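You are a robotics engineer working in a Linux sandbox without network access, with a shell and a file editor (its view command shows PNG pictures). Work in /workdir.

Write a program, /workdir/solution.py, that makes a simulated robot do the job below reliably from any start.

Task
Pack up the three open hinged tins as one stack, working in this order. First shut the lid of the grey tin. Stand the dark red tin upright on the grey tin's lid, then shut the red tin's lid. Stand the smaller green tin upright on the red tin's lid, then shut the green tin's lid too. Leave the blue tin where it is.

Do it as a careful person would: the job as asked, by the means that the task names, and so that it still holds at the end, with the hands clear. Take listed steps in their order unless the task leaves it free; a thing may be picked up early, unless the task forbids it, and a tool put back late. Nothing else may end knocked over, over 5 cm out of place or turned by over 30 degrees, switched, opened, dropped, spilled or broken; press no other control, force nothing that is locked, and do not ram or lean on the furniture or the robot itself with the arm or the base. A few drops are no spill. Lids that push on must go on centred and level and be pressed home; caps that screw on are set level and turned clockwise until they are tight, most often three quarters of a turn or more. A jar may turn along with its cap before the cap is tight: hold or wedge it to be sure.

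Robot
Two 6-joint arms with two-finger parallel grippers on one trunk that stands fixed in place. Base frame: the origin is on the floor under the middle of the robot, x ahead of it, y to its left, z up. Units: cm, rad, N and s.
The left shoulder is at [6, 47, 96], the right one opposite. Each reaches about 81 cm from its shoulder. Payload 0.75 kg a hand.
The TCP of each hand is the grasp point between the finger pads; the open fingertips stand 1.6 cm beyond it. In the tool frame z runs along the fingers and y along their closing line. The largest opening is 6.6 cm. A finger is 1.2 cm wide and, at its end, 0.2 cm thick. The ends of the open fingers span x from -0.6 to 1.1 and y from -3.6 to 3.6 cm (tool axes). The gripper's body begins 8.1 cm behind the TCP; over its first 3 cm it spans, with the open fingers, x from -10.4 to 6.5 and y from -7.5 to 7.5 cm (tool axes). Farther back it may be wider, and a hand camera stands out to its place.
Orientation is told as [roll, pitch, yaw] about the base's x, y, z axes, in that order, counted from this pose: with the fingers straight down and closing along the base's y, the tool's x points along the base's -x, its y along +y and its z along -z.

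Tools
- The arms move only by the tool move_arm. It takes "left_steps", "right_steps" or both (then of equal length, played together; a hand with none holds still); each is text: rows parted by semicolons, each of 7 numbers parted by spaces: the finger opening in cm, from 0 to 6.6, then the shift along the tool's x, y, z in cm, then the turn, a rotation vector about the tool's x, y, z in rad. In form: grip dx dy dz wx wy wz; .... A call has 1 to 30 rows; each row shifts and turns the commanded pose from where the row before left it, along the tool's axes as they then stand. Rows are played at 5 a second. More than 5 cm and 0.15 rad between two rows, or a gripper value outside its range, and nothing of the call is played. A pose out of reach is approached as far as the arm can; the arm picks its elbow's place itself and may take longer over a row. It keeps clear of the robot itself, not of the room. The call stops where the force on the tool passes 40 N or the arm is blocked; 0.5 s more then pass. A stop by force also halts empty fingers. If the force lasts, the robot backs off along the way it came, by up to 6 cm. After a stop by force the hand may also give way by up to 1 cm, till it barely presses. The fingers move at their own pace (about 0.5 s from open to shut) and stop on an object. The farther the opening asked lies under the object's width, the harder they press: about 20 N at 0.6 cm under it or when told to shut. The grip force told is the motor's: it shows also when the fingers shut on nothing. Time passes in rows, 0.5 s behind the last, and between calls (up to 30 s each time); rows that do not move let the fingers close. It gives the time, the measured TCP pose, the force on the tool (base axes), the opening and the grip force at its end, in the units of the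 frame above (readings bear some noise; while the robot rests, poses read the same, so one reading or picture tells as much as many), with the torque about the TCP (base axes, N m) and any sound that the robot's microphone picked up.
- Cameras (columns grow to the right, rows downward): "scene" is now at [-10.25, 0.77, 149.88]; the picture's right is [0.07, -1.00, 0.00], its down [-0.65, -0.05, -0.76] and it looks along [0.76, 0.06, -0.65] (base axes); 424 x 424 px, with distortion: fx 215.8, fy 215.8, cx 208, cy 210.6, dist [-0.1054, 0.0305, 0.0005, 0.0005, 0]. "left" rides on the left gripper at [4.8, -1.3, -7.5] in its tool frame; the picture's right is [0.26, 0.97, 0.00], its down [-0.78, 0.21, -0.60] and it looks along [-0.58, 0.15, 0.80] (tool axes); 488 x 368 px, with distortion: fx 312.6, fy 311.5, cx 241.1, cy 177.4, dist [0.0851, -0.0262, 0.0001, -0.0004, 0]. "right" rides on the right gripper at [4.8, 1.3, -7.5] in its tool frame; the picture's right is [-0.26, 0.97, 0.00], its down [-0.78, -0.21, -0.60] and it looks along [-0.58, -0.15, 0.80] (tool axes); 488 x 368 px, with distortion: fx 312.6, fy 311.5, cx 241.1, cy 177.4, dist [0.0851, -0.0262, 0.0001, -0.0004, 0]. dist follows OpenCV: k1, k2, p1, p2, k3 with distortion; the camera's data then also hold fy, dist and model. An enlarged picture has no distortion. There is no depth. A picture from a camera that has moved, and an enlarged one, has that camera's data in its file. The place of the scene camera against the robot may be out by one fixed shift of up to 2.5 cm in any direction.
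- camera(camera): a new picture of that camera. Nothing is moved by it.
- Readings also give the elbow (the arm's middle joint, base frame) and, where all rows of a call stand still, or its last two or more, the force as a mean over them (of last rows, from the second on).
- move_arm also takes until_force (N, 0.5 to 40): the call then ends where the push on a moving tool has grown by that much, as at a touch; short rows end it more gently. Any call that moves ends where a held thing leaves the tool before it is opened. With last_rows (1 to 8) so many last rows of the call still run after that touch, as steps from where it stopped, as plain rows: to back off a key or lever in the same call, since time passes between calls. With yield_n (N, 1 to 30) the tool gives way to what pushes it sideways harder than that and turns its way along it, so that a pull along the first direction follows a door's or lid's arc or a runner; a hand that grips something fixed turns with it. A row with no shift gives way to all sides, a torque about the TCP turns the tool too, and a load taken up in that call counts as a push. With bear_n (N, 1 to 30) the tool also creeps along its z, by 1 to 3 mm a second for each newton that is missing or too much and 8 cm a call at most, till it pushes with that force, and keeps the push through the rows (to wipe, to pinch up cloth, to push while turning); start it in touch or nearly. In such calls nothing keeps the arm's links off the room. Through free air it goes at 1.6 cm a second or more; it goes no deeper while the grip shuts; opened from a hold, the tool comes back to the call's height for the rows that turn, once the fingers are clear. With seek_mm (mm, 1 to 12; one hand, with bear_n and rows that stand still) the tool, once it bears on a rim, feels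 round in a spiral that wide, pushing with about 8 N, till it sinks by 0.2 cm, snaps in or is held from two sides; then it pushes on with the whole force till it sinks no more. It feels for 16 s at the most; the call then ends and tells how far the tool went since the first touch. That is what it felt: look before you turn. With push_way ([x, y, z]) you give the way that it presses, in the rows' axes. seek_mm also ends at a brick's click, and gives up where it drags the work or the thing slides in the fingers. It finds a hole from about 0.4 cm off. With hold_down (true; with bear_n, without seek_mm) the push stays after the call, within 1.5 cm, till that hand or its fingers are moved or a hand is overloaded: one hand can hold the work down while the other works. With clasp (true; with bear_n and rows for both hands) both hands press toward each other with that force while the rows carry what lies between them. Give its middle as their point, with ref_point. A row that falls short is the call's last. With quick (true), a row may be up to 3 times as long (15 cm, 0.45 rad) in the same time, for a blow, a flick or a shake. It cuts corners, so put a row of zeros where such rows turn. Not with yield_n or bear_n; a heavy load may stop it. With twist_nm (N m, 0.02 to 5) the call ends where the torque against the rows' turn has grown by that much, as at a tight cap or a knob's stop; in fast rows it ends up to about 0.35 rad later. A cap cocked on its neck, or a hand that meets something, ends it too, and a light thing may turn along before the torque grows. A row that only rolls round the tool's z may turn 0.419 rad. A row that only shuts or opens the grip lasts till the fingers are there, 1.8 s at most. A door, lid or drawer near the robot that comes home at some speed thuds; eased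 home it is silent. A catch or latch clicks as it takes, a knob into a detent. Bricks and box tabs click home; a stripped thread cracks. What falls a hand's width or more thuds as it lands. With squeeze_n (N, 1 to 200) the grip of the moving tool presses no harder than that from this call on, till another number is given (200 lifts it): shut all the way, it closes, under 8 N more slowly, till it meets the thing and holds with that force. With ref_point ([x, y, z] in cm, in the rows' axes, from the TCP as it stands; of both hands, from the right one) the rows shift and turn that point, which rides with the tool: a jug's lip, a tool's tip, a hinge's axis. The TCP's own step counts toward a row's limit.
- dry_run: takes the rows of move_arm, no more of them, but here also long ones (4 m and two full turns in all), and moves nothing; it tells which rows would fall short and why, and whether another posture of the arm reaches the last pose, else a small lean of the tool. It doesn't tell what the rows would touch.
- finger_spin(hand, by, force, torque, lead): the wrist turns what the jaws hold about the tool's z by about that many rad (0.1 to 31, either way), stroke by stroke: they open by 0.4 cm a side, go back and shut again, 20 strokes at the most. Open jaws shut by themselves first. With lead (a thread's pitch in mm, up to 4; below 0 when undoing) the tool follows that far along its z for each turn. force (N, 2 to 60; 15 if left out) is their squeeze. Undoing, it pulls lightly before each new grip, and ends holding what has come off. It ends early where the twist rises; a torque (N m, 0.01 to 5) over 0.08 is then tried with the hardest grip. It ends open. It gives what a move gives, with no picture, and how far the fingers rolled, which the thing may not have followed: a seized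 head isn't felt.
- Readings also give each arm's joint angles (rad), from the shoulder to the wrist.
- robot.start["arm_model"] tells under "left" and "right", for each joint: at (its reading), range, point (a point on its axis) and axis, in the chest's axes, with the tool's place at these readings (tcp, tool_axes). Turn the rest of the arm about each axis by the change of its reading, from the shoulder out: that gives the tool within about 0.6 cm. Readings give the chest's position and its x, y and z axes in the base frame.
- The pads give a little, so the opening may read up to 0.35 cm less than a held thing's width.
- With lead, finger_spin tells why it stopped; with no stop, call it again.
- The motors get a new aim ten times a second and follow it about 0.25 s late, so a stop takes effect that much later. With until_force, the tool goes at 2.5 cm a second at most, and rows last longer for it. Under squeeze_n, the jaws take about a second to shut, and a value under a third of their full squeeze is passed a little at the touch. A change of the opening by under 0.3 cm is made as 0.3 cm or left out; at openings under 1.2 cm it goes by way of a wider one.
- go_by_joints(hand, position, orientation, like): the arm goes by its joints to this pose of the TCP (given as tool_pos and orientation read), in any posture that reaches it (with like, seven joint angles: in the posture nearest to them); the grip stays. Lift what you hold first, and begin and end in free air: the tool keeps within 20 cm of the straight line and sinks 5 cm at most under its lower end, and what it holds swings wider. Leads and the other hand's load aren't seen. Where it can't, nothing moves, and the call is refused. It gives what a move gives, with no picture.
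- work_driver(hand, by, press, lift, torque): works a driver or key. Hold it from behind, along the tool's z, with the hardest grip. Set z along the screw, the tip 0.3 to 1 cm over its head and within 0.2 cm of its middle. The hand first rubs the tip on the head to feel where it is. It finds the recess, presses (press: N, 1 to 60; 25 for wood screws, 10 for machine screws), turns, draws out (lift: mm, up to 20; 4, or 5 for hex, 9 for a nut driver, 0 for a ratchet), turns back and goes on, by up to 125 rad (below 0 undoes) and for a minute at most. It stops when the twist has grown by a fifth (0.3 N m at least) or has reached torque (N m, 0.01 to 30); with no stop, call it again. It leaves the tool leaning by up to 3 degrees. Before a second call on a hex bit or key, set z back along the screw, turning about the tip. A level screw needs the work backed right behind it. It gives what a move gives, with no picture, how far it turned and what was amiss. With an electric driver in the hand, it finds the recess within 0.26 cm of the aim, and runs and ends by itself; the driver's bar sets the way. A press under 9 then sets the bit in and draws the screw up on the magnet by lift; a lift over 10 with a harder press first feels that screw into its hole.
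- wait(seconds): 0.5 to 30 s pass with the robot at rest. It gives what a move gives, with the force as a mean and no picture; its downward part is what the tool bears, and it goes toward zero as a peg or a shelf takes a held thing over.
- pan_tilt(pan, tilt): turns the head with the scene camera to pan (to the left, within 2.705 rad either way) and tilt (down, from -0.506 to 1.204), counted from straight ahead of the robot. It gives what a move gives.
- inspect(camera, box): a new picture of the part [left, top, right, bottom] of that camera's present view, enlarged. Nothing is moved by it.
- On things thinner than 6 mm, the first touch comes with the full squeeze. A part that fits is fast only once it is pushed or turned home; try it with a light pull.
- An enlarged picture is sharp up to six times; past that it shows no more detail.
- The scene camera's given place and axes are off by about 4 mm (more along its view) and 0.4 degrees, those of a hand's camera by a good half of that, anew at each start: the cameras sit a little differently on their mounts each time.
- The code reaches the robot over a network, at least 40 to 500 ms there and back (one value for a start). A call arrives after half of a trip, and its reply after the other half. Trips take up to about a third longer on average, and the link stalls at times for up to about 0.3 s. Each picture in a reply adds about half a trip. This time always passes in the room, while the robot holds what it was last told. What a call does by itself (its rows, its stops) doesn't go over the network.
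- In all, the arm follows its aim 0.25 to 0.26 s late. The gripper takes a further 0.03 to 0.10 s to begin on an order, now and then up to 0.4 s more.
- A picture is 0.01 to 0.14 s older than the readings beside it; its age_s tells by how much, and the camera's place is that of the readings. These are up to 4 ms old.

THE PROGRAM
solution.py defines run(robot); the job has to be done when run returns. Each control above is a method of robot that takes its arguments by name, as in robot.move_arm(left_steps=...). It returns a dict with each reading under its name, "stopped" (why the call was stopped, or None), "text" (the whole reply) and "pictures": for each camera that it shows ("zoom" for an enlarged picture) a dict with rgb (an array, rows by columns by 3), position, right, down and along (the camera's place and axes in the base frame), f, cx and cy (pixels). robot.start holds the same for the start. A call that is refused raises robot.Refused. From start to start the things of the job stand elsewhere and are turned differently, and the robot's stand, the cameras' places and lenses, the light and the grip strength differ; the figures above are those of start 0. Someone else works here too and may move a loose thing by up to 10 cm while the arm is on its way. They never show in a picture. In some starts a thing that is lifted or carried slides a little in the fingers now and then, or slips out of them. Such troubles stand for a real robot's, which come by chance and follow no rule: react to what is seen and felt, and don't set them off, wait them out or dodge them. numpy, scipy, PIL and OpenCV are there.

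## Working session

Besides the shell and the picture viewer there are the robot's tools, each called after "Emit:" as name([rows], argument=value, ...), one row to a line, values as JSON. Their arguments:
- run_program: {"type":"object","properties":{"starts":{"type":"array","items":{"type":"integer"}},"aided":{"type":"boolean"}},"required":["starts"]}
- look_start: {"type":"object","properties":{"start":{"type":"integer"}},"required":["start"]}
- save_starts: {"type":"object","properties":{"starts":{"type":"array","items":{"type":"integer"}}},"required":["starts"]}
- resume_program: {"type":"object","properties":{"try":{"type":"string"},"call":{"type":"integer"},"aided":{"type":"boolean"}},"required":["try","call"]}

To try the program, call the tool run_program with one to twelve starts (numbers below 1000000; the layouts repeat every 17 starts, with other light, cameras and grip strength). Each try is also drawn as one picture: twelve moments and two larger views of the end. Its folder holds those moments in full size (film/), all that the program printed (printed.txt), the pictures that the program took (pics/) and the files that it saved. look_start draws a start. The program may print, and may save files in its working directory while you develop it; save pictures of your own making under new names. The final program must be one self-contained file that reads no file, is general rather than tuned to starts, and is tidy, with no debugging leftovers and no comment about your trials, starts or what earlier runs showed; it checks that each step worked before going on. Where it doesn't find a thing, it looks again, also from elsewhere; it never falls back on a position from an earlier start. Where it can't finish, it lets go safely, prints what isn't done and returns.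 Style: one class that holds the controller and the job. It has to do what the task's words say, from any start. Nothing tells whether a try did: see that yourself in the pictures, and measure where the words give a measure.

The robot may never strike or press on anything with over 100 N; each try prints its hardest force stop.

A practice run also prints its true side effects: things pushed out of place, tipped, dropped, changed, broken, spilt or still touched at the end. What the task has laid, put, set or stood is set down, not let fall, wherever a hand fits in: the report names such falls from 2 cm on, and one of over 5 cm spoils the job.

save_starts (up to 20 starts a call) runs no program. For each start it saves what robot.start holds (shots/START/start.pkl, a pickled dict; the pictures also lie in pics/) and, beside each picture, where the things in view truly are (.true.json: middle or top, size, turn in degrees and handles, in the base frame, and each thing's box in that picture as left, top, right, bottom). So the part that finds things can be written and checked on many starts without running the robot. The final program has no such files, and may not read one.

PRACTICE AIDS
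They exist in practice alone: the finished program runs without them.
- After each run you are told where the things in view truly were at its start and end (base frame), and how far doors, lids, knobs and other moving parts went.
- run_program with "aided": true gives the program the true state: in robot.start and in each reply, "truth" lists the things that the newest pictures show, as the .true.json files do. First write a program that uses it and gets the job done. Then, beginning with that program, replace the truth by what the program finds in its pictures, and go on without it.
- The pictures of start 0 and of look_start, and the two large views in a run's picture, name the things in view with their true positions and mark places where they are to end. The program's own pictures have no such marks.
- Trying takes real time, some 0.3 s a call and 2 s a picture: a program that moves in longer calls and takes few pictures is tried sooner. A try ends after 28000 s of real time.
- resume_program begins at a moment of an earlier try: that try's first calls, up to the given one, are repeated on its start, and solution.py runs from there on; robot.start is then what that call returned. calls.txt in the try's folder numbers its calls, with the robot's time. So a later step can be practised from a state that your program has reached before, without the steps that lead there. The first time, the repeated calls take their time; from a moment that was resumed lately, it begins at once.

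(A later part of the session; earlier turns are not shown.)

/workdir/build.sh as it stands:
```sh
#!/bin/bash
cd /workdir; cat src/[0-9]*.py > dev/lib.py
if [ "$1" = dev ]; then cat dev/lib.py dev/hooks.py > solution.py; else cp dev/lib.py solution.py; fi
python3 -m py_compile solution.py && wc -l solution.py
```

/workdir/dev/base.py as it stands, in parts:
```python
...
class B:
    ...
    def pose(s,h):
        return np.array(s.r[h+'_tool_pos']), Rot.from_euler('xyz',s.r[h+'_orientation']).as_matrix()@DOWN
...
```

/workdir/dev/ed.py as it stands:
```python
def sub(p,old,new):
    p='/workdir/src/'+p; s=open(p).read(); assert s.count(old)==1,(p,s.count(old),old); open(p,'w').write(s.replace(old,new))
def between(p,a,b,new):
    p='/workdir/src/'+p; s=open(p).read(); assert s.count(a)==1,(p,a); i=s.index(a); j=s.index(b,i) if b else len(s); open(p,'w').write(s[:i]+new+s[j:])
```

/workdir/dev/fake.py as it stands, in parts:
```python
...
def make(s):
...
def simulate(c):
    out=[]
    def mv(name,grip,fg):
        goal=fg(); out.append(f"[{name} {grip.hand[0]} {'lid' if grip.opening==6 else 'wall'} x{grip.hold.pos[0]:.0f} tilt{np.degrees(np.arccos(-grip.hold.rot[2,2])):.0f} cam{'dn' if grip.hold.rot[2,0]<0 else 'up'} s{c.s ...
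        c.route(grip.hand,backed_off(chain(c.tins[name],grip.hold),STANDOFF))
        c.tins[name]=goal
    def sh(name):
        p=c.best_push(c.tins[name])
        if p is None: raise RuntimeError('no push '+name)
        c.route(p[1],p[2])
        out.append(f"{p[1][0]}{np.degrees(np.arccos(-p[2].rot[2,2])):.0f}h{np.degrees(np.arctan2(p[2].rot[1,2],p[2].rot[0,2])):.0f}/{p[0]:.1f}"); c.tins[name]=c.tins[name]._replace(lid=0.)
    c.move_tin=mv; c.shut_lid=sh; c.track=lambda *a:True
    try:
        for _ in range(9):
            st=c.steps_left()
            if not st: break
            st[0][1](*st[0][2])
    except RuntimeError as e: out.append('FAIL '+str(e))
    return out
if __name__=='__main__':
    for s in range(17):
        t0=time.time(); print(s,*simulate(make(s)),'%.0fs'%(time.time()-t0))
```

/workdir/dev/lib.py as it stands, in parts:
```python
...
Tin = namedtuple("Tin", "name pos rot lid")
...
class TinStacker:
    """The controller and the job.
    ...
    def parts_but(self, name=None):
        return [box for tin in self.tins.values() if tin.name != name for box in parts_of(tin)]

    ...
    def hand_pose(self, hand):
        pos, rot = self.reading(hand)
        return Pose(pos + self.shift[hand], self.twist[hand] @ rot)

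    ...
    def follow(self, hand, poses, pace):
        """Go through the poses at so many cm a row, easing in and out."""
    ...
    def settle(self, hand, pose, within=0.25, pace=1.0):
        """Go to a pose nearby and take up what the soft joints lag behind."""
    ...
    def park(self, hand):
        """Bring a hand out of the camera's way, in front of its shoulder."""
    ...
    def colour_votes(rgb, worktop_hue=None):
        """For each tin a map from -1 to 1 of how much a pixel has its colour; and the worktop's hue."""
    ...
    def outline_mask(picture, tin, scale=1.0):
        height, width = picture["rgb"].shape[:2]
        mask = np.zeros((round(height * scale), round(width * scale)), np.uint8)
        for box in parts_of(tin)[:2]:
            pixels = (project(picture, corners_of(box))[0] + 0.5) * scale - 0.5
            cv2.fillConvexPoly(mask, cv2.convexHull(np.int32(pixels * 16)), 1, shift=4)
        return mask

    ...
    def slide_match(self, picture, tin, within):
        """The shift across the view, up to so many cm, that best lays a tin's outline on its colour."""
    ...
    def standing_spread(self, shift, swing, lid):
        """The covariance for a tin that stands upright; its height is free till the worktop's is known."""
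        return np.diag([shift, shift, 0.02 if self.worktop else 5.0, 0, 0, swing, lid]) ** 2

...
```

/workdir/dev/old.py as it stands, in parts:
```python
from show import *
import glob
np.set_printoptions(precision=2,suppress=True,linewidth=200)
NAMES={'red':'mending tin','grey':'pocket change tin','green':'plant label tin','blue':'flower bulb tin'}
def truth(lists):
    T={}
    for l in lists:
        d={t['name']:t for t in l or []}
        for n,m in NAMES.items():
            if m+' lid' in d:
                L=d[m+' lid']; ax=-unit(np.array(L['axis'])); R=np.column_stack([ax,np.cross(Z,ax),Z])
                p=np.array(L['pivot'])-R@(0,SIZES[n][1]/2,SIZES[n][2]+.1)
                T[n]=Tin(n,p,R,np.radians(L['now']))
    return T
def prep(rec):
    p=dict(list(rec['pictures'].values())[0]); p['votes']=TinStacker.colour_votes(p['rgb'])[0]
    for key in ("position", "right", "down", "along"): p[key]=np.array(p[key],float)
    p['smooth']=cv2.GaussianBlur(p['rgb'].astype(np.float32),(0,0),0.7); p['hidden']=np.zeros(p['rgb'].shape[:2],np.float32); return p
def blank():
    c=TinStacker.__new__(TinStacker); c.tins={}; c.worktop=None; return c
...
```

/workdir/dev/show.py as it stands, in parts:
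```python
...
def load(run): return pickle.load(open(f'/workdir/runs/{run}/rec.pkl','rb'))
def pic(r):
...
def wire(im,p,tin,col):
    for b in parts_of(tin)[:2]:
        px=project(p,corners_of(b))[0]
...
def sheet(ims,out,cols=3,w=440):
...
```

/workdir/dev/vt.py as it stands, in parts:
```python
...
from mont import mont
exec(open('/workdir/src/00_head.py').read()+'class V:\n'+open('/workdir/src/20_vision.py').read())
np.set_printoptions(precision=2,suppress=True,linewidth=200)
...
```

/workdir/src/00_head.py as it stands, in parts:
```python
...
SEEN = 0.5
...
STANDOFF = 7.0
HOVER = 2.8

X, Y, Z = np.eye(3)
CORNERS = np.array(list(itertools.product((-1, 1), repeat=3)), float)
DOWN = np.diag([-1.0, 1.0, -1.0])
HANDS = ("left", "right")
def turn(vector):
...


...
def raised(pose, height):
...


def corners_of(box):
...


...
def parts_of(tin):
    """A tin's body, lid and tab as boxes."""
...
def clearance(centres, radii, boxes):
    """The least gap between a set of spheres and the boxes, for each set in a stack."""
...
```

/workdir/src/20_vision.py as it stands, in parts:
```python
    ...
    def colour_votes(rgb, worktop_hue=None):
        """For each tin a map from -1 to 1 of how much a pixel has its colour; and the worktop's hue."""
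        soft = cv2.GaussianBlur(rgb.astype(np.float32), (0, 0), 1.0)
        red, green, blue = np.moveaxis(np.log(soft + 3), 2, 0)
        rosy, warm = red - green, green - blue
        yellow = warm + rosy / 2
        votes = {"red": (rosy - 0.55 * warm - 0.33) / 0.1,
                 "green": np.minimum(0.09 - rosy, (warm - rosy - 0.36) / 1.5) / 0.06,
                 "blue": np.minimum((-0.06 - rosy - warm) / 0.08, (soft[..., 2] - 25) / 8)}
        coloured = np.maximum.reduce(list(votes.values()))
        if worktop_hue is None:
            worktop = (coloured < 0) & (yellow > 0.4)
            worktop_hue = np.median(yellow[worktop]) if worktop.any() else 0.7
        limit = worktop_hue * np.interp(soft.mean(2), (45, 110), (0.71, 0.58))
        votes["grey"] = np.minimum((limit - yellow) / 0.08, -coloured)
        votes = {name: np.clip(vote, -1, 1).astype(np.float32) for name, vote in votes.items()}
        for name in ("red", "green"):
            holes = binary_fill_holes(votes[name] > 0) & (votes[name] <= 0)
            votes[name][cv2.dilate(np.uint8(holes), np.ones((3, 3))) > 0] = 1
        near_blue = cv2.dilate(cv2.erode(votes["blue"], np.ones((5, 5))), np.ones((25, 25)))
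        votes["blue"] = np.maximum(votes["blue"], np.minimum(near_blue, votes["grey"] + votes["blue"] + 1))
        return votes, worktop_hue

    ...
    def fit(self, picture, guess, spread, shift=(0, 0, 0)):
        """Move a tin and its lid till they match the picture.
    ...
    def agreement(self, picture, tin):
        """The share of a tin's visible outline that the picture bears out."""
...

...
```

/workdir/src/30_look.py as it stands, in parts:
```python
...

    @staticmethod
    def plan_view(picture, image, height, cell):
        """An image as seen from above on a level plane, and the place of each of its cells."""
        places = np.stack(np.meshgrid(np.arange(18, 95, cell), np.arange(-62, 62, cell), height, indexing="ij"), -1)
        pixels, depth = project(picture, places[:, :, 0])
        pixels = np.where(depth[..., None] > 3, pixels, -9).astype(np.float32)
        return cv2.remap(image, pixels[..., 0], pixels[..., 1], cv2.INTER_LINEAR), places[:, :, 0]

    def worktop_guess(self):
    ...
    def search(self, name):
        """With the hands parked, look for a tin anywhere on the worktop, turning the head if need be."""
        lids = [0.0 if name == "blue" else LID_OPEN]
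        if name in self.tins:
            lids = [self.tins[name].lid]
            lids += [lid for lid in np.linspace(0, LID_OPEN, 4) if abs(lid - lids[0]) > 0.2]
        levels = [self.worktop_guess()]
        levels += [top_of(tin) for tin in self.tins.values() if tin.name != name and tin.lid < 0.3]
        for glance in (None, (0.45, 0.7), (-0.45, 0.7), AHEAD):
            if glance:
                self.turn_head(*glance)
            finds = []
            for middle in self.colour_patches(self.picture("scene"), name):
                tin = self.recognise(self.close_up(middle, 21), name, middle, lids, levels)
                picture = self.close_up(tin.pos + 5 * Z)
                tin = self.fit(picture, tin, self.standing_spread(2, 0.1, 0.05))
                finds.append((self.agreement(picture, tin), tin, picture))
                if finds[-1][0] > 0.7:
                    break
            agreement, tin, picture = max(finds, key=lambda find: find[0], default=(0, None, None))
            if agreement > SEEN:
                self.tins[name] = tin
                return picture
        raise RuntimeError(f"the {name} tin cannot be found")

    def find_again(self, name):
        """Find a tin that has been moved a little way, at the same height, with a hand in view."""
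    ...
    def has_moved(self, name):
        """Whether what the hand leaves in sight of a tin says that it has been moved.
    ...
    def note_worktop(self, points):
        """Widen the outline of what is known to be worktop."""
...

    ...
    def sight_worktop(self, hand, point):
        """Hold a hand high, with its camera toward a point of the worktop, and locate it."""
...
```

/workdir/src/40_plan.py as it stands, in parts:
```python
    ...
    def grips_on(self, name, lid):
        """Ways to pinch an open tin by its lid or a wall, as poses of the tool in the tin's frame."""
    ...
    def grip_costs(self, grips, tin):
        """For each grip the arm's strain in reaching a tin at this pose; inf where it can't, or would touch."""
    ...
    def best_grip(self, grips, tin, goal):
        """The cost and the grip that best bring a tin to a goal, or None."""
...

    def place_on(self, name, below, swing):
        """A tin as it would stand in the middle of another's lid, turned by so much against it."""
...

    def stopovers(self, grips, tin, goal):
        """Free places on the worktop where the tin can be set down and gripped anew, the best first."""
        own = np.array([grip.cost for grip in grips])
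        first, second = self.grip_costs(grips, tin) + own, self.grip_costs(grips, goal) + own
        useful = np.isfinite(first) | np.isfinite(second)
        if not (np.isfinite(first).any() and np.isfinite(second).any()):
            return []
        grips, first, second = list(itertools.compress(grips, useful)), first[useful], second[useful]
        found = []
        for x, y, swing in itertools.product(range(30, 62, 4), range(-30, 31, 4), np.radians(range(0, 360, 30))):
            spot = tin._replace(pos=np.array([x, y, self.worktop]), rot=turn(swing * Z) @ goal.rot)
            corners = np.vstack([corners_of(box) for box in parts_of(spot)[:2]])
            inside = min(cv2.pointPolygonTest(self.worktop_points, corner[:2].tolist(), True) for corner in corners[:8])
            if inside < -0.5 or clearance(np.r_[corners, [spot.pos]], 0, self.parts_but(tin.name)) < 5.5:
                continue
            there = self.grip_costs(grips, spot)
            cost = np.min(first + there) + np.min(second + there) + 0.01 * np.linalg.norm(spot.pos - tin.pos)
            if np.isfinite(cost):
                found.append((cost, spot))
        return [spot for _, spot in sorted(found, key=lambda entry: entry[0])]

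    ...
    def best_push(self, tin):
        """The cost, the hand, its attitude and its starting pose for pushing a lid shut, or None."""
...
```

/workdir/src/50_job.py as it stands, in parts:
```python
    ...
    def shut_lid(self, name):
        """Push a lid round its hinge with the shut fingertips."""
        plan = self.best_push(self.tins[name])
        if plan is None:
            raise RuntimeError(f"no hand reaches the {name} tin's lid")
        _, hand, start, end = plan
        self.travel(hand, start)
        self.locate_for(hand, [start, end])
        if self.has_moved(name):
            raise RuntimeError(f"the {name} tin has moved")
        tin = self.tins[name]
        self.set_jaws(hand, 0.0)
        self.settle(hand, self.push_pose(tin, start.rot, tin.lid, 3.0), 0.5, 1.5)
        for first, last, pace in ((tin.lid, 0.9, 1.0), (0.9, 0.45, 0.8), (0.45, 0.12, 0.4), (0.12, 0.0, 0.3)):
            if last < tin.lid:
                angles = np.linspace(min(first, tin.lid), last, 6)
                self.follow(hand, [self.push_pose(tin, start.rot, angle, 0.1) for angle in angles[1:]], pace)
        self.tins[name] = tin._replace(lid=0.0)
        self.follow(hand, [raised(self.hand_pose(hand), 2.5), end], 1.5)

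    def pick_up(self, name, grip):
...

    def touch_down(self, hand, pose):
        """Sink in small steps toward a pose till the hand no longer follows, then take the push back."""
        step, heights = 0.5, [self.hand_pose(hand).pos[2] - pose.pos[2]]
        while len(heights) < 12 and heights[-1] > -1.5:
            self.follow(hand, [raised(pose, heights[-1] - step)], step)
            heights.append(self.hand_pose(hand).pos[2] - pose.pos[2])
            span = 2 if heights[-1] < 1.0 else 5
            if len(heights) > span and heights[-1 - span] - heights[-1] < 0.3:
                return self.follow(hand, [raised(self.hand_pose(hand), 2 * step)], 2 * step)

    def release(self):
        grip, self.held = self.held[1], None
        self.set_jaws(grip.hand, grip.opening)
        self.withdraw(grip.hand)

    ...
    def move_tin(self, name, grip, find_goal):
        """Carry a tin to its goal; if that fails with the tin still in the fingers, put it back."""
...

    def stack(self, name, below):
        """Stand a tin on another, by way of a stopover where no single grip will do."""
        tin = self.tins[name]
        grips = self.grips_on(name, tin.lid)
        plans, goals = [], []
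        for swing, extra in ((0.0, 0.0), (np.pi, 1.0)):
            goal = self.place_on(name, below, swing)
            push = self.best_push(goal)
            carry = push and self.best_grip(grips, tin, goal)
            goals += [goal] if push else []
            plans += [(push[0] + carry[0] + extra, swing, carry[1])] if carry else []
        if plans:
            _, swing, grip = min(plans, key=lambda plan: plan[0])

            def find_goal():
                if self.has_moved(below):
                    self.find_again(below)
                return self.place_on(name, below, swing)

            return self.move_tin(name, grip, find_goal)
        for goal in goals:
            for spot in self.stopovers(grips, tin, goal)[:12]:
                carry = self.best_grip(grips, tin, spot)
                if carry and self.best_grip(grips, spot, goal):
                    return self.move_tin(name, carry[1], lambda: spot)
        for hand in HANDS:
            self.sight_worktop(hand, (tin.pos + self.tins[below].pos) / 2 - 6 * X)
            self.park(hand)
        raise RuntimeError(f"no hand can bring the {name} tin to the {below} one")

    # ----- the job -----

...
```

View /workdir/pics/s.png

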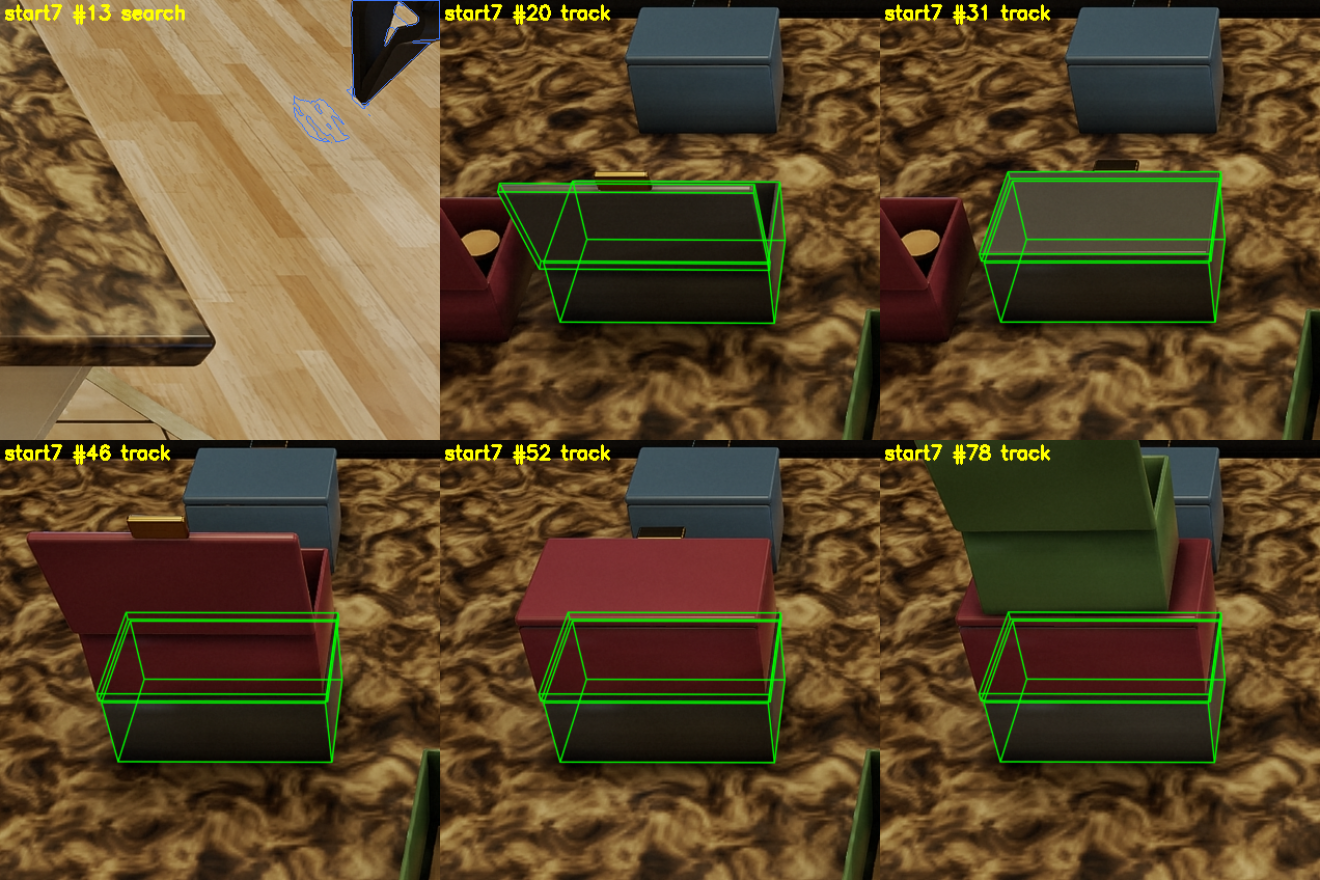

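```bash
cd /workdir/dev && cat > tgrey.py <<'E'
from old import *
import glob
def feats(rgb):
    soft = cv2.GaussianBlur(rgb.astype(np.float32), (0, 0), 1.0)
    red, green, blue = np.moveaxis(np.log(soft + 3), 2, 0)
    rosy, warm = red - green, green - blue
    yellow = warm + rosy / 2
    sh=np.log(cv2.GaussianBlur(rgb.astype(np.float32).mean(2),(0,0),1.5)+8)
    g=np.hypot(cv2.Sobel(sh,-1,1,0),cv2.Sobel(sh,-1,0,1))/8
    return yellow,cv2.GaussianBlur(g,(0,0),3),soft.mean(2)
for d in sorted(glob.glob('/workdir/runs/00[789]_start*')):
    rec=pickle.load(open(d+'/rec.pkl','rb'))
    rs=[r for r in rec if r.get('tag')=='track' and r['fit'][0]=='grey']
    for r in (rs[0],rs[2]):
        p=pic(r); t=Tin(*r['fit']); y,g,b=feats(p['rgb']); hue=TinStacker.colour_votes(p['rgb'])[1]
        m=cv2.erode(TinStacker.outline_mask(p,t),np.ones((15,15)))>0
        allm=sum(TinStacker.outline_mask(p,Tin(*k)) for k in r['tins'].values())>0
        ring=(cv2.dilate(np.uint8(m),np.ones((75,75)))>0)&~(cv2.dilate(np.uint8(allm),np.ones((9,9)))>0)
        weak=m&(p['votes']['grey']<0.3)&(p['votes']['red']<0)
        q=lambda a:np.percentile(a,[10,50,90]).round(3) if len(a) else None
        np.set_printoptions(precision=3)
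        print(d[-8:],p['rgb'].shape[0],'hue %.2f'%hue,'weak %.2f'%(weak.sum()/m.sum()),'y',q(y[weak]/hue),'g',q(g[weak]),'b',q(b[weak].round()),'| ring g',q(g[ring]),'y',q(y[ring]/hue))
E
python3 tgrey.py
```

```text
7_start0 424 hue 0.74 weak 0.04 y [0.696 1.463 2.376] g [0.023 0.13  0.212] b [ 34.  38. 121.] | ring g [0.033 0.062 0.095] y [0.84  1.002 1.204]
7_start0 424 hue 0.74 weak 0.00 y [0.687 0.691 0.719] g [0.035 0.041 0.044] b [25.  25.  26.9] | ring g [0.033 0.064 0.103] y [0.831 0.995 1.231]
7_start2 424 hue 0.64 weak 0.04 y [0.678 1.376 2.1  ] g [0.039 0.177 0.234] b [ 24.   29.  147.6] | ring g [0.037 0.062 0.094] y [0.757 0.994 1.242]
7_start2 424 hue 0.64 weak 0.00 y None g None b None | ring g [0.036 0.062 0.097] y [0.772 0.998 1.254]
8_start0 424 hue 0.74 weak 0.04 y [0.719 1.623 2.27 ] g [0.024 0.127 0.213] b [ 34.  39. 112.] | ring g [0.033 0.062 0.095] y [0.839 1.002 1.204]
8_start0 424 hue 0.74 weak 0.00 y [0.688 0.702 0.717] g [0.024 0.043 0.048] b [24.8 26.  30. ] | ring g [0.033 0.065 0.103] y [0.83  0.996 1.217]
8_start1 424 hue 0.80 weak 0.01 y [0.722 1.168 1.854] g [0.026 0.031 0.071] b [36.7 41.  43. ] | ring g [0.039 0.07  0.11 ] y [0.829 1.07  1.328]
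8_start1 424 hue 0.79 weak 0.00 y [0.683 0.698 0.737] g [0.031 0.035 0.04 ] b [20.  23.  24.2] | ring g [0.038 0.068 0.11 ] y [0.839 1.033 1.252]
_start14 424 hue 0.77 weak 0.00 y [0.648 1.11  1.746] g [0.036 0.04  0.057] b [48.5 54.5 66. ] | ring g [0.04  0.068 0.104] y [0.875 1.015 1.172]
_start14 424 hue 0.76 weak 0.00 y None g None b None | ring g [0.039 0.067 0.106] y [0.881 1.015 1.172]
8_start3 424 hue 0.72 weak 0.02 y [0.912 2.312 2.587] g [0.012 0.026 0.101] b [39. 41. 44.] | ring g [0.037 0.063 0.098] y [0.776 1.002 1.238]
8_start3 424 hue 0.70 weak 0.00 y None g None b None | ring g [0.039 0.063 0.1  ] y [0.797 0.989 1.213]
9_start3 424 hue 0.72 weak 0.02 y [0.914 2.305 2.587] g [0.012 0.026 0.102] b [39. 41. 44.] | ring g [0.037 0.063 0.098] y [0.776 1.003 1.239]
9_start3 424 hue 0.69 weak 0.00 y None g None b None | ring g [0.039 0.062 0.097] y [0.794 0.992 1.229]
9_start4 424 hue 0.64 weak 0.03 y [1.148 2.572 2.751] g [0.025 0.06  0.143] b [40. 42. 52.] | ring g [0.03  0.06  0.093] y [0.736 0.943 1.152]
9_start4 424 hue 0.63 weak 0.00 y None g None b None | ring g [0.03  0.063 0.1  ] y [0.727 0.948 1.203]
9_start5 424 hue 0.66 weak 0.04 y [0.689 1.537 2.431] g [0.027 0.147 0.215] b [ 37.  40. 121.] | ring g [0.031 0.058 0.087] y [0.744 0.969 1.218]
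9_start5 424 hue 0.64 weak 0.00 y None g None b None | ring g [0.031 0.058 0.091] y [0.749 0.978 1.25 ]
9_start6 424 hue 0.71 weak 0.01 y [0.741 2.165 2.546] g [0.014 0.022 0.083] b [40. 41. 46.] | ring g [0.038 0.067 0.097] y [0.804 1.01  1.249]
9_start6 424 hue 0.71 weak 0.00 y None g None b None | ring g [0.041 0.072 0.104] y [0.814 1.02  1.279]
9_start7 424 hue 0.81 weak 0.09 y [0.686 0.711 0.793] g [0.012 0.026 0.061] b [12. 18. 24.] | ring g [0.041 0.07  0.104] y [0.826 1.033 1.268]
9_start7 424 hue 0.80 weak 0.15 y [0.693 0.752 0.825] g [0.01  0.015 0.048] b [15. 22. 26.] | ring g [0.043 0.072 0.109] y [0.839 1.016 1.199]
9_start8 424 hue 0.78 weak 0.01 y [0.861 1.414 2.217] g [0.013 0.021 0.066] b [37. 42. 45.] | ring g [0.037 0.065 0.102] y [0.779 1.009 1.201]
9_start8 424 hue 0.76 weak 0.00 y None g None b None | ring g [0.039 0.067 0.106] y [0.829 1.003 1.173]
```

```bash
cd /workdir/dev && cat > tag.py <<'E'
from old import *
import glob,sys
from multiprocessing import Pool
def one(d):
    rec=pickle.load(open(d+'/rec.pkl','rb')); o=[]
    for r in rec:
        if r.get('tag')=='track' and r['fit'][0]=='grey':
            p=pic(r); c=blank(); c.worktop=r['worktop']; c.tins={n:Tin(*t) for n,t in r['tins'].items()}
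            t=c.fit(p,Tin(*r['fit']),c.standing_spread(1.5,.15,.1 if r['fit'][3] else 0)); o.append('%.2f/%.1f'%(c.agreement(p,t),np.linalg.norm(t.pos-r['fit'][1])))
    return d[-11:]+' '+' '.join(o)
cv2.setNumThreads(1)
print(*Pool(4).map(one,sorted(glob.glob('/workdir/runs/00[89]_start*'))),sep='\n')
E
python3 tag.py; python3 - <<'E'
from ed import *
sub('20_vision.py','''        limit = worktop_hue * np.interp(soft.mean(2), (45, 110), (0.71, 0.58))
''','''        shade = cv2.GaussianBlur(np.log(soft.mean(2) + 8), (0, 0), 1.1)
        roughness = cv2.GaussianBlur(np.hypot(*np.gradient(shade)), (0, 0), 3)
        dark_and_plain = np.interp(soft.mean(2), (30, 45), (1, 0)) * np.interp(roughness, (0.025, 0.05), (1, 0))
        limit = worktop_hue * (np.interp(soft.mean(2), (45, 110), (0.71, 0.58)) + 0.25 * dark_and_plain)
''')
E
cd .. && ./build.sh dev && cd dev && python3 tag.py
```

```text
/008_start0 0.80/0.0 1.00/0.0 1.00/0.0 0.98/0.0 0.89/0.0 0.88/0.0 0.88/0.0 0.92/0.0 0.92/0.0 0.96/0.0
/008_start1 0.83/0.0 0.83/0.0 0.88/0.0 0.90/0.0 0.94/0.0 0.90/0.0 0.74/0.0 0.71/0.0 0.85/0.0 0.73/0.0 0.92/0.0 0.96/0.0 0.92/0.0
008_start14 1.00/0.0 1.00/0.0 1.00/0.0 1.00/0.0 1.00/0.0 1.00/0.0 1.00/0.0 1.00/0.0 1.00/0.0 1.00/0.0
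/008_start3 1.00/0.0 1.00/0.0 1.00/0.0 1.00/0.0 1.00/0.0 0.96/0.0 1.00/0.0 1.00/0.0 1.00/0.0 0.96/0.0 1.00/0.0 0.88/0.0 0.92/0.0 1.00/0.0 1.00/0.0 0.88/0.0 0.88/0.0
/009_start3 1.00/0.0 1.00/0.0 1.00/0.0 1.00/0.0 1.00/0.0 1.00/0.0 1.00/0.0 1.00/0.0
/009_start4 0.96/0.0 0.96/0.0 0.89/0.0 0.96/0.0 0.96/0.0 0.96/0.0 0.96/0.0 0.96/0.0
/009_start5 0.92/0.0 0.92/0.0 0.95/0.0 0.92/0.0 0.92/0.0 0.92/0.0 0.96/0.0 0.96/0.0
/009_start6 0.97/0.0 0.94/0.0 1.00/0.0 0.96/0.0 1.00/0.0 0.96/0.0 1.00/0.0 0.92/0.0 0.96/0.0 0.96/0.0 0.96/0.0 0.96/0.0 0.92/0.0 0.96/0.0
/009_start7 0.58/0.0 0.58/0.0 0.60/0.0 0.52/0.0 0.39/0.2 0.46/0.2 1.00/0.0 0.97/0.0
/009_start8 0.90/0.0 0.90/0.0 0.84/0.0 1.00/0.0 0.96/0.0 1.00/0.0 1.00/0.0 1.00/0.0
1174 solution.py
/008_start0 0.80/0.0 1.00/0.0 1.00/0.0 0.98/0.0 0.89/0.0 0.88/0.0 0.88/0.0 0.92/0.0 0.92/0.0 0.96/0.0
/008_start1 0.83/0.0 0.85/0.0 0.88/0.0 0.90/0.0 0.94/0.0 0.90/0.0 0.74/0.0 0.68/0.0 0.88/0.0 0.73/0.0 0.88/0.0 0.96/0.0 0.92/0.0
008_start14 1.00/0.0 1.00/0.0 1.00/0.0 1.00/0.0 1.00/0.0 1.00/0.0 1.00/0.0 1.00/0.0 1.00/0.0 1.00/0.0
/008_start3 1.00/0.0 1.00/0.0 1.00/0.0 1.00/0.0 1.00/0.0 0.96/0.0 1.00/0.0 1.00/0.0 1.00/0.0 0.96/0.0 1.00/0.0 0.88/0.0 0.92/0.0 1.00/0.0 1.00/0.0 0.88/0.0 0.88/0.0
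/009_start3 1.00/0.0 1.00/0.0 1.00/0.0 1.00/0.0 1.00/0.0 1.00/0.0 1.00/0.0 1.00/0.0
/009_start4 0.96/0.0 0.96/0.0 0.89/0.0 0.96/0.0 0.96/0.0 0.96/0.0 0.96/0.0 0.96/0.0
/009_start5 0.92/0.0 0.92/0.0 0.95/0.0 0.92/0.0 0.92/0.0 0.92/0.0 0.96/0.0 0.96/0.0
/009_start6 0.97/0.0 0.94/0.0 1.00/0.0 0.96/0.0 1.00/0.0 0.96/0.0 1.00/0.0 0.92/0.0 0.96/0.0 0.96/0.0 0.96/0.0 0.96/0.0 0.92/0.0 0.96/0.0
/009_start7 0.58/0.0 0.58/0.0 0.47/0.5 0.52/0.0 0.32/0.7 0.46/0.2 1.00/0.0 0.97/0.0
/009_start8 0.90/0.0 0.90/0.0 0.84/0.0 0.96/0.0 0.96/0.0 1.00/0.0 0.96/0.0 0.96/0.0
```

```bash
cd /workdir/dev && cat > tv.py <<'E'
from old import *
import sys
rec=load(sys.argv[1]); ims=[]
for i in map(int,sys.argv[3:]):
    r=rec[i]; p=pic(r); v=np.uint8(127+127*p['votes'][sys.argv[2]]); im=np.dstack([v]*3)
    if 'fit' in r: wire(im,p,Tin(*r['fit']),(255,0,0))
    ims+= [np.uint8(np.clip((p['rgb']/255.)**.5*255,0,255)),im]
sheet(ims,'s.png',4,330)
E
python3 tv.py 009_start7 grey 20 31 52 78
```

```text
(no output)
```

View /workdir/pics/s.png

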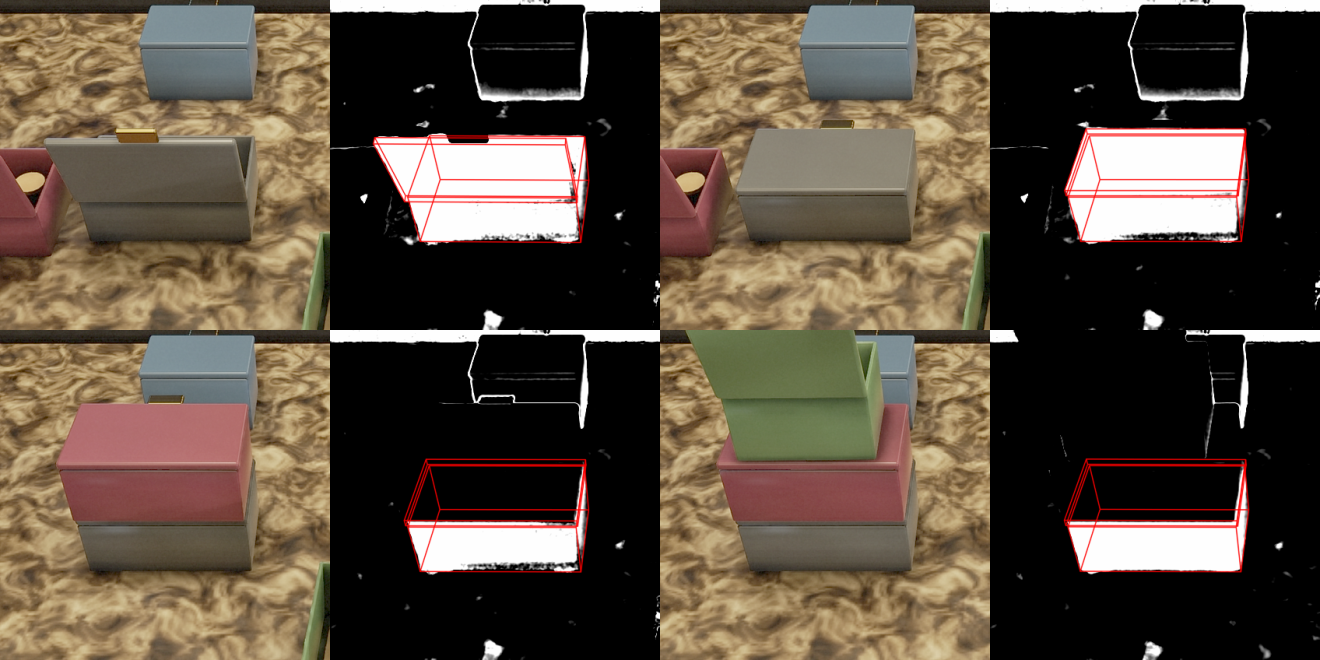

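```bash
cd /workdir/dev && python3 - <<'E'
from ed import *
sub('20_vision.py','''        roughness = cv2.GaussianBlur(np.hypot(*np.gradient(shade)), (0, 0), 3)
        dark_and_plain = np.interp(soft.mean(2), (30, 45), (1, 0)) * np.interp(roughness, (0.025, 0.05), (1, 0))
''','''        roughness = cv2.erode(cv2.blur(np.hypot(*np.gradient(shade)), (13, 13)), np.ones((19, 19)))
        dark_and_plain = np.interp(soft.mean(2), (30, 45), (1, 0)) * np.interp(roughness, (0.016, 0.028), (1, 0))
''')
sub('20_vision.py','+ 0.25 * dark_and_plain','+ 0.2 * dark_and_plain')
E
cd .. && ./build.sh dev && cd dev && python3 tag.py;  python3 tv.py 009_start7 grey 20 31 52 78
```

```text
1174 solution.py
/008_start0 0.80/0.0 1.00/0.0 1.00/0.0 0.98/0.0 0.96/0.0 0.92/0.0 0.88/0.0 0.92/0.0 0.92/0.0 0.96/0.0
/008_start1 0.90/0.0 0.90/0.0 0.90/0.0 0.90/0.0 0.91/0.0 0.90/0.0 0.81/0.0 0.84/0.0 0.88/0.0 0.81/0.0 0.92/0.0 0.96/0.0 0.92/0.0
008_start14 0.97/0.0 1.00/0.0 1.00/0.0 1.00/0.0 1.00/0.0 1.00/0.0 1.00/0.0 1.00/0.0 1.00/0.0 1.00/0.0
/008_start3 1.00/0.0 1.00/0.0 1.00/0.0 1.00/0.0 1.00/0.0 0.96/0.0 0.96/0.0 1.00/0.0 1.00/0.0 0.96/0.0 1.00/0.0 0.92/0.0 0.96/0.0 1.00/0.0 1.00/0.0 0.96/0.0 0.88/0.0
/009_start3 1.00/0.0 1.00/0.0 1.00/0.0 0.96/0.0 0.96/0.0 1.00/0.0 1.00/0.0 1.00/0.0
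/009_start4 0.93/0.0 0.93/0.0 0.89/0.0 0.96/0.0 0.96/0.0 0.96/0.0 0.96/0.0 0.96/0.0
/009_start5 0.92/0.0 0.92/0.0 0.89/0.0 0.84/0.0 0.88/0.0 0.88/0.0 0.92/0.1 0.92/0.0
/009_start6 0.94/0.0 0.91/0.0 1.00/0.0 0.96/0.0 1.00/0.0 0.96/0.0 1.00/0.0 0.92/0.0 0.96/0.0 0.96/0.0 0.96/0.0 0.96/0.0 0.92/0.0 0.96/0.0
/009_start7 0.63/0.0 0.58/0.0 0.57/0.0 0.52/0.0 0.48/0.3 0.57/0.2 1.00/0.0 0.97/0.0
/009_start8 0.93/0.0 0.90/0.0 0.91/0.0 0.89/0.0 0.93/0.0 0.93/0.0 0.89/0.0 0.93/0.0
```

View /workdir/pics/s.png

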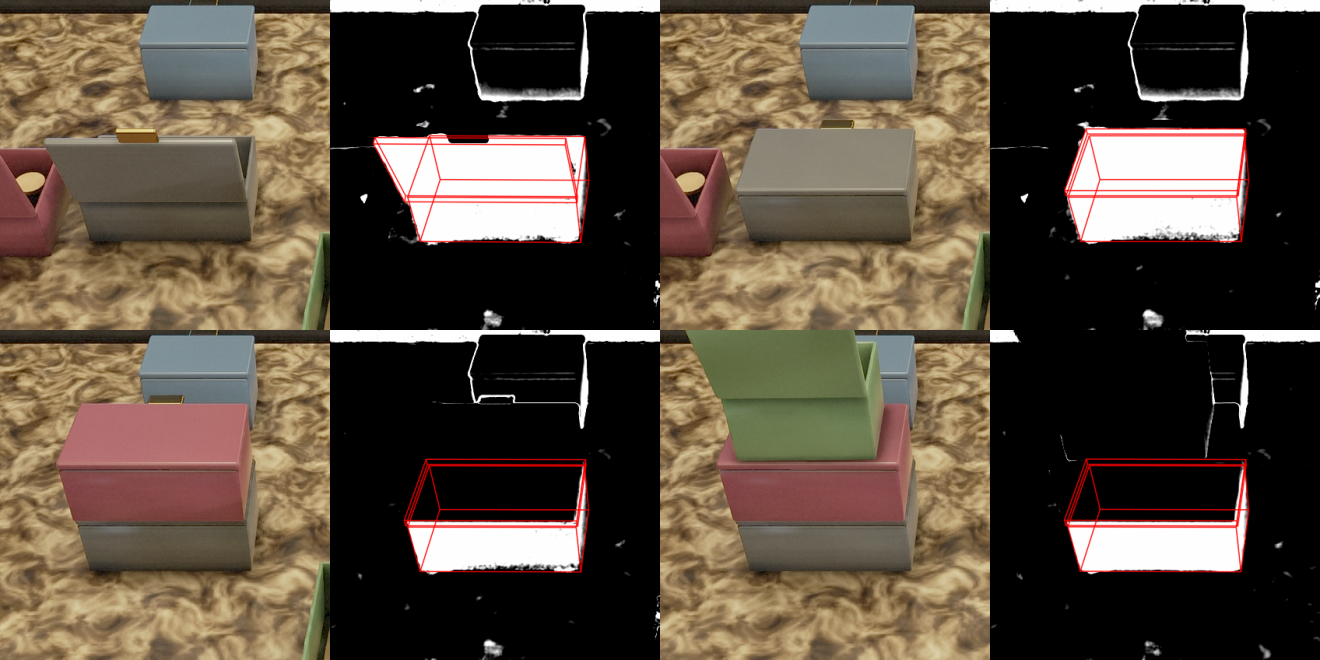

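```bash
cd /workdir/dev && python3 - <<'E'
from ed import *
sub('30_look.py','''            if agreement > SEEN:
                self.tins[name] = tin
''','''            if agreement > SEEN or (agreement > 0.3 and self.slide_match(picture, tin, 0)[0] > 0.75):
                self.tins[name] = tin
''')
between('40_plan.py','    def stopovers(self','    @staticmethod\n    def push_pose','''    def free_spots(self, tin, rot, step):
        """Places and turns, on a grid of so many cm, at which a tin would stand on the worktop clear of the others."""
        spots = []
        for x, y, swing in itertools.product(range(30, 62, step), range(-30, 31, step),
                                             np.radians(np.arange(0, 360, 7.5 * step))):
            spot = tin._replace(pos=np.array([x, y, self.worktop]), rot=turn(swing * Z) @ rot)
            corners = np.vstack([corners_of(box) for box in parts_of(spot)[:2]])
            inside = min(cv2.pointPolygonTest(self.worktop_points, corner[:2].tolist(), True) for corner in corners[:8])
            if inside > -0.5 and clearance(np.r_[corners, [spot.pos]], 0, self.parts_but(tin.name)) > 3.5 + step / 2:
                spots.append(spot)
        return spots

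    def stopover(self, grips, tin, goals, step):
        """A grip and a free place on the worktop from which a second grip brings the tin to a goal, or None."""
        own = np.array([grip.cost for grip in grips])
        first = self.grip_costs(grips, tin) + own
        second = np.min([self.grip_costs(grips, goal) + own + cost for cost, _, goal in goals], axis=0)
        if not (np.isfinite(first).any() and np.isfinite(second).any()):
            return None
        useful = np.isfinite(first) | np.isfinite(second)
        grips, first, second = list(itertools.compress(grips, useful)), first[useful], second[useful]
        found = []
        for spot in self.free_spots(tin, goals[0][2].rot, step):
            there = self.grip_costs(grips, spot)
            cost = np.min(first + there) + np.min(second + there) + 0.01 * np.linalg.norm(spot.pos - tin.pos)
            if np.isfinite(cost):
                found.append((cost, spot))
        for _, spot in sorted(found, key=lambda entry: entry[0])[:12]:
            carry = self.best_grip(grips, tin, spot)
            if carry and any(self.best_grip(grips, spot, goal) for _, _, goal in goals):
                return carry[1], spot
        return None

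    def goals_on(self, name, below, swings):
        """The cost, the swing and the pose for each way to stand a tin on another so that it can then be shut."""
        goals = []
        for swing in np.radians(swings):
            goal = self.place_on(name, below, swing)
            push = self.best_push(goal)
            if push:
                goals.append((push[0] + 4 * abs(np.sin(swing)) + (np.cos(swing) < 0), swing, goal))
        return goals

''')
between('50_job.py','    def stack(self','    # ----- the job','''    def stack(self, name, below):
        """Stand a tin on another, square to it if possible, by way of a stopover where no single grip will do."""
        tin = self.tins[name]
        grips = self.grips_on(name, tin.lid)

        def find_goal():
            if self.has_moved(below):
                self.find_again(below)
            return self.place_on(name, below, swing)

        for swings in (SQUARE, ASKEW):
            goals = self.goals_on(name, below, swings)
            carries = [(cost, swing, self.best_grip(grips, tin, goal)) for cost, swing, goal in goals]
            plans = [(cost + carry[0], swing, carry[1]) for cost, swing, carry in carries if carry]
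            if plans:
                _, swing, grip = min(plans, key=lambda plan: plan[0])
                return self.move_tin(name, grip, find_goal)
            relay = goals and (self.stopover(grips, tin, goals, 4) or self.stopover(grips, tin, goals, 2))
            if relay:
                return self.move_tin(name, relay[0], lambda: relay[1])
        for hand in HANDS:
            self.sight_worktop(hand, (tin.pos + self.tins[below].pos) / 2 - 6 * X)
            self.park(hand)
        raise RuntimeError(f"no hand can bring the {name} tin to the {below} one")

''')
sub('00_head.py','HOVER = 2.8\n','HOVER = 2.8\nSQUARE = (0, 180)\nASKEW = tuple(swing for swing in range(0, 360, 15) if swing not in SQUARE)\n')
between('50_job.py','    def touch_down','    def release','''    def touch_down(self, hand, pose):
        """Sink in small steps toward a pose till the hand no longer follows, then take the push back."""
        step, heights = 0.5, [self.hand_pose(hand).pos[2] - pose.pos[2]]
        while len(heights) < 16 and heights[-1] > -1.5:
            self.follow(hand, [raised(pose, heights[-1] - step)], step)
            heights.append(self.hand_pose(hand).pos[2] - pose.pos[2])
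            slack_is_out = -np.diff(heights).min() > 0.7 * step
            span = 2 if slack_is_out and heights[-1] < 1.2 else 7
            if len(heights) > span and heights[-1 - span] - heights[-1] < 0.3:
                return self.follow(hand, [raised(self.hand_pose(hand), 2 * step)], 2 * step)

''')
sub('50_job.py','''        """Push a lid round its hinge with the shut fingertips."""''','''        """Push a lid round its hinge with the shut fingertips.

        The lid sinks the last bit by its own weight, so the fingers stop short and don't drag the tin.
        A lid that has stayed ajar is pushed all the way.
        """''')
sub('50_job.py','''        for first, last, pace in ((tin.lid, 0.9, 1.0), (0.9, 0.45, 0.8), (0.45, 0.12, 0.4), (0.12, 0.0, 0.3)):
''','''        stages = [(tin.lid, 0.9, 1.0), (0.9, 0.45, 0.8), (0.45, 0.18, 0.4)] + [(0.18, -0.05, 0.3)] * int(tin.lid < 0.8)
        for first, last, pace in stages:
''')
sub('50_job.py','''        self.follow(hand, [raised(self.hand_pose(hand), 2.5), end], 1.5)
''','''        self.settle(hand, raised(self.hand_pose(hand), 2.5), 1.2)
        self.follow(hand, [end], 1.5)
''')
E
sed -i "s/^_wrap('stopovers'.*/_wrap('stopover',lambda s,r,*a:_log(s,' stopover',a[-1],r and _tin(r[1]),'%.1fs'%s._dt))/" hooks.py
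python3 - <<'E'
s=open('/workdir/dev/fake.py').read()
s=s.replace("""    return c
def simulate""","""    fx=min(corners_of(parts_of(t)[0])[:,0].min() for t in c.tins.values()); c.note_worktop(np.array([[fx,-28],[fx,35],[85,35],[85,-28.]]))
    return c
def simulate""")
s=s.replace("""    for s in range(17):
        t0=time.time(); print(s,*simulate(make(s)),'%.0fs'%(time.time()-t0))""","""    from multiprocessing import Pool
    print(*Pool(4).map(one,range(17),1),sep='\\n')""").replace("if __name__","""def one(s):
    t0=time.time(); return ' '.join([str(s),*simulate(make(s)),'%.0fs'%(time.time()-t0)])
if __name__""")
open('/workdir/dev/fake.py','w').write(s)
E
cd .. && ./build.sh dev && cd dev && nproc && OMP_NUM_THREADS=1 python3 fake.py
```

```text
1200 solution.py
2multiprocessing.pool.RemoteTraceback: 
"""
Traceback (most recent call last):
  File "/workdir/dev/fake.py", line 38, in one
    t0=time.time(); return ' '.join([str(s),*simulate(make(s)),'%.0fs'%(time.time()-t0)])
                                             ~~~~~~~~^^^^^^^^^
  File "/workdir/dev/fake.py", line 34, in simulate
    st[0][1](*st[0][2])
    ~~~~~~~~^^^^^^^^^^^
  File "/workdir/dev/lib.py", line 1082, in stack
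    return self.move_tin(name, grip, find_goal)
           ~~~~~~~~~~~~~^^^^^^^^^^^^^^^^^^^^^^^
  File "/workdir/dev/fake.py", line 21, in mv
    goal=fg(); out.append(f"[{name} {grip.hand[0]} {'lid' if grip.opening==6 else 'wall'} x{grip.hold.pos[0]:.0f} tilt{np.degrees(np.arccos(-grip.hold.rot[2,2])):.0f} cam{'dn' if grip.hold.rot[2,0]<0 else 'up'} s{c.strain(grip.hand,chain(c.tins[name],grip.hold)):.1f}/{c.strain(grip.hand,chain(goal,grip.hold)):.1f} ->({goal.pos[0]:.0f},{goal.pos[1]:.0f},{np.degrees(yaw_of(goal.rot)):.0f})]")
  File "/workdir/dev/lib.py", line 1072, in find_goal
    if self.has_moved(below):
       ~~~~~~~~~~~~~~^^^^^^^
  File "/workdir/dev/lib.py", line 642, in has_moved
    picture = self.close_up(before.pos + 5 * Z)
  File "/workdir/dev/lib.py", line 534, in close_up
    depth = ray @ self.head["along"]
                  ~~~~~~~~~^^^^^^^^^
KeyError: 'along'
"""

The above exception was the direct cause of the following exception:

Traceback (most recent call last):
  File "/workdir/dev/fake.py", line 41, in <module>
    print(*Pool(4).map(one,range(17),1),sep='\n')
           ~~~~~~~~~~~^^^^^^^^^^^^^^^^^
KeyError: 'along'
```

```bash
cd /workdir/dev && sed -i 's/c.track=lambda \*a:True/c.has_moved=lambda *a:False/; s/Pool(4)/Pool(2)/' fake.py && OMP_NUM_THREADS=1 python3 fake.py
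```

```text
multiprocessing.pool.RemoteTraceback: 
"""
Traceback (most recent call last):
  File "/workdir/dev/fake.py", line 38, in one
    t0=time.time(); return ' '.join([str(s),*simulate(make(s)),'%.0fs'%(time.time()-t0)])
                                             ~~~~~~~~^^^^^^^^^
  File "/workdir/dev/fake.py", line 34, in simulate
    st[0][1](*st[0][2])
    ~~~~~~~~^^^^^^^^^^^
  File "/workdir/dev/lib.py", line 1087, in stack
    self.sight_worktop(hand, (tin.pos + self.tins[below].pos) / 2 - 6 * X)
    ~~~~~~~~~~~~~~~~~~^^^^^^^^^^^^^^^^^^^^^^^^^^^^^^^^^^^^^^^^^^^^^^^^^^^^
  File "/workdir/dev/lib.py", line 769, in sight_worktop
    self.travel(hand, Pose(np.r_[(shoulder + distance * toward)[:2], self.worktop + 25], rot))
    ~~~~~~~~~~~^^^^^^^^^^^^^^^^^^^^^^^^^^^^^^^^^^^^^^^^^^^^^^^^^^^^^^^^^^^^^^^^^^^^^^^^^^^^^^^
  File "/workdir/dev/lib.py", line 322, in travel
    self.follow(hand, self.route(hand, goal), 3.5)
    ~~~~~~~~~~~^^^^^^^^^^^^^^^^^^^^^^^^^^^^^^^^^^^
  File "/workdir/dev/lib.py", line 287, in follow
    self.play(hand, rows)
    ~~~~~~~~~^^^^^^^^^^^^
  File "/workdir/dev/lib.py", line 265, in play
    stopped = self.call("move_arm", **{hand + "_steps": text}, **options)["stopped"]
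              ~~~~~~~~~^^^^^^^^^^^^^^^^^^^^^^^^^^^^^^^^^^^^^^^^^^^^^^^^^^
  File "/workdir/dev/lib.py", line 249, in call
    reply = getattr(self.robot, control)(**arguments)
            ~~~~~~~^^^^^^^^^^^^^^^^^^^^^
AttributeError: 'R' object has no attribute 'move_arm'
"""

The above exception was the direct cause of the following exception:

Traceback (most recent call last):
  File "/workdir/dev/fake.py", line 41, in <module>
    print(*Pool(2).map(one,range(17),1),sep='\n')
           ~~~~~~~~~~~^^^^^^^^^^^^^^^^^
AttributeError: 'R' object has no attribute 'move_arm'
```

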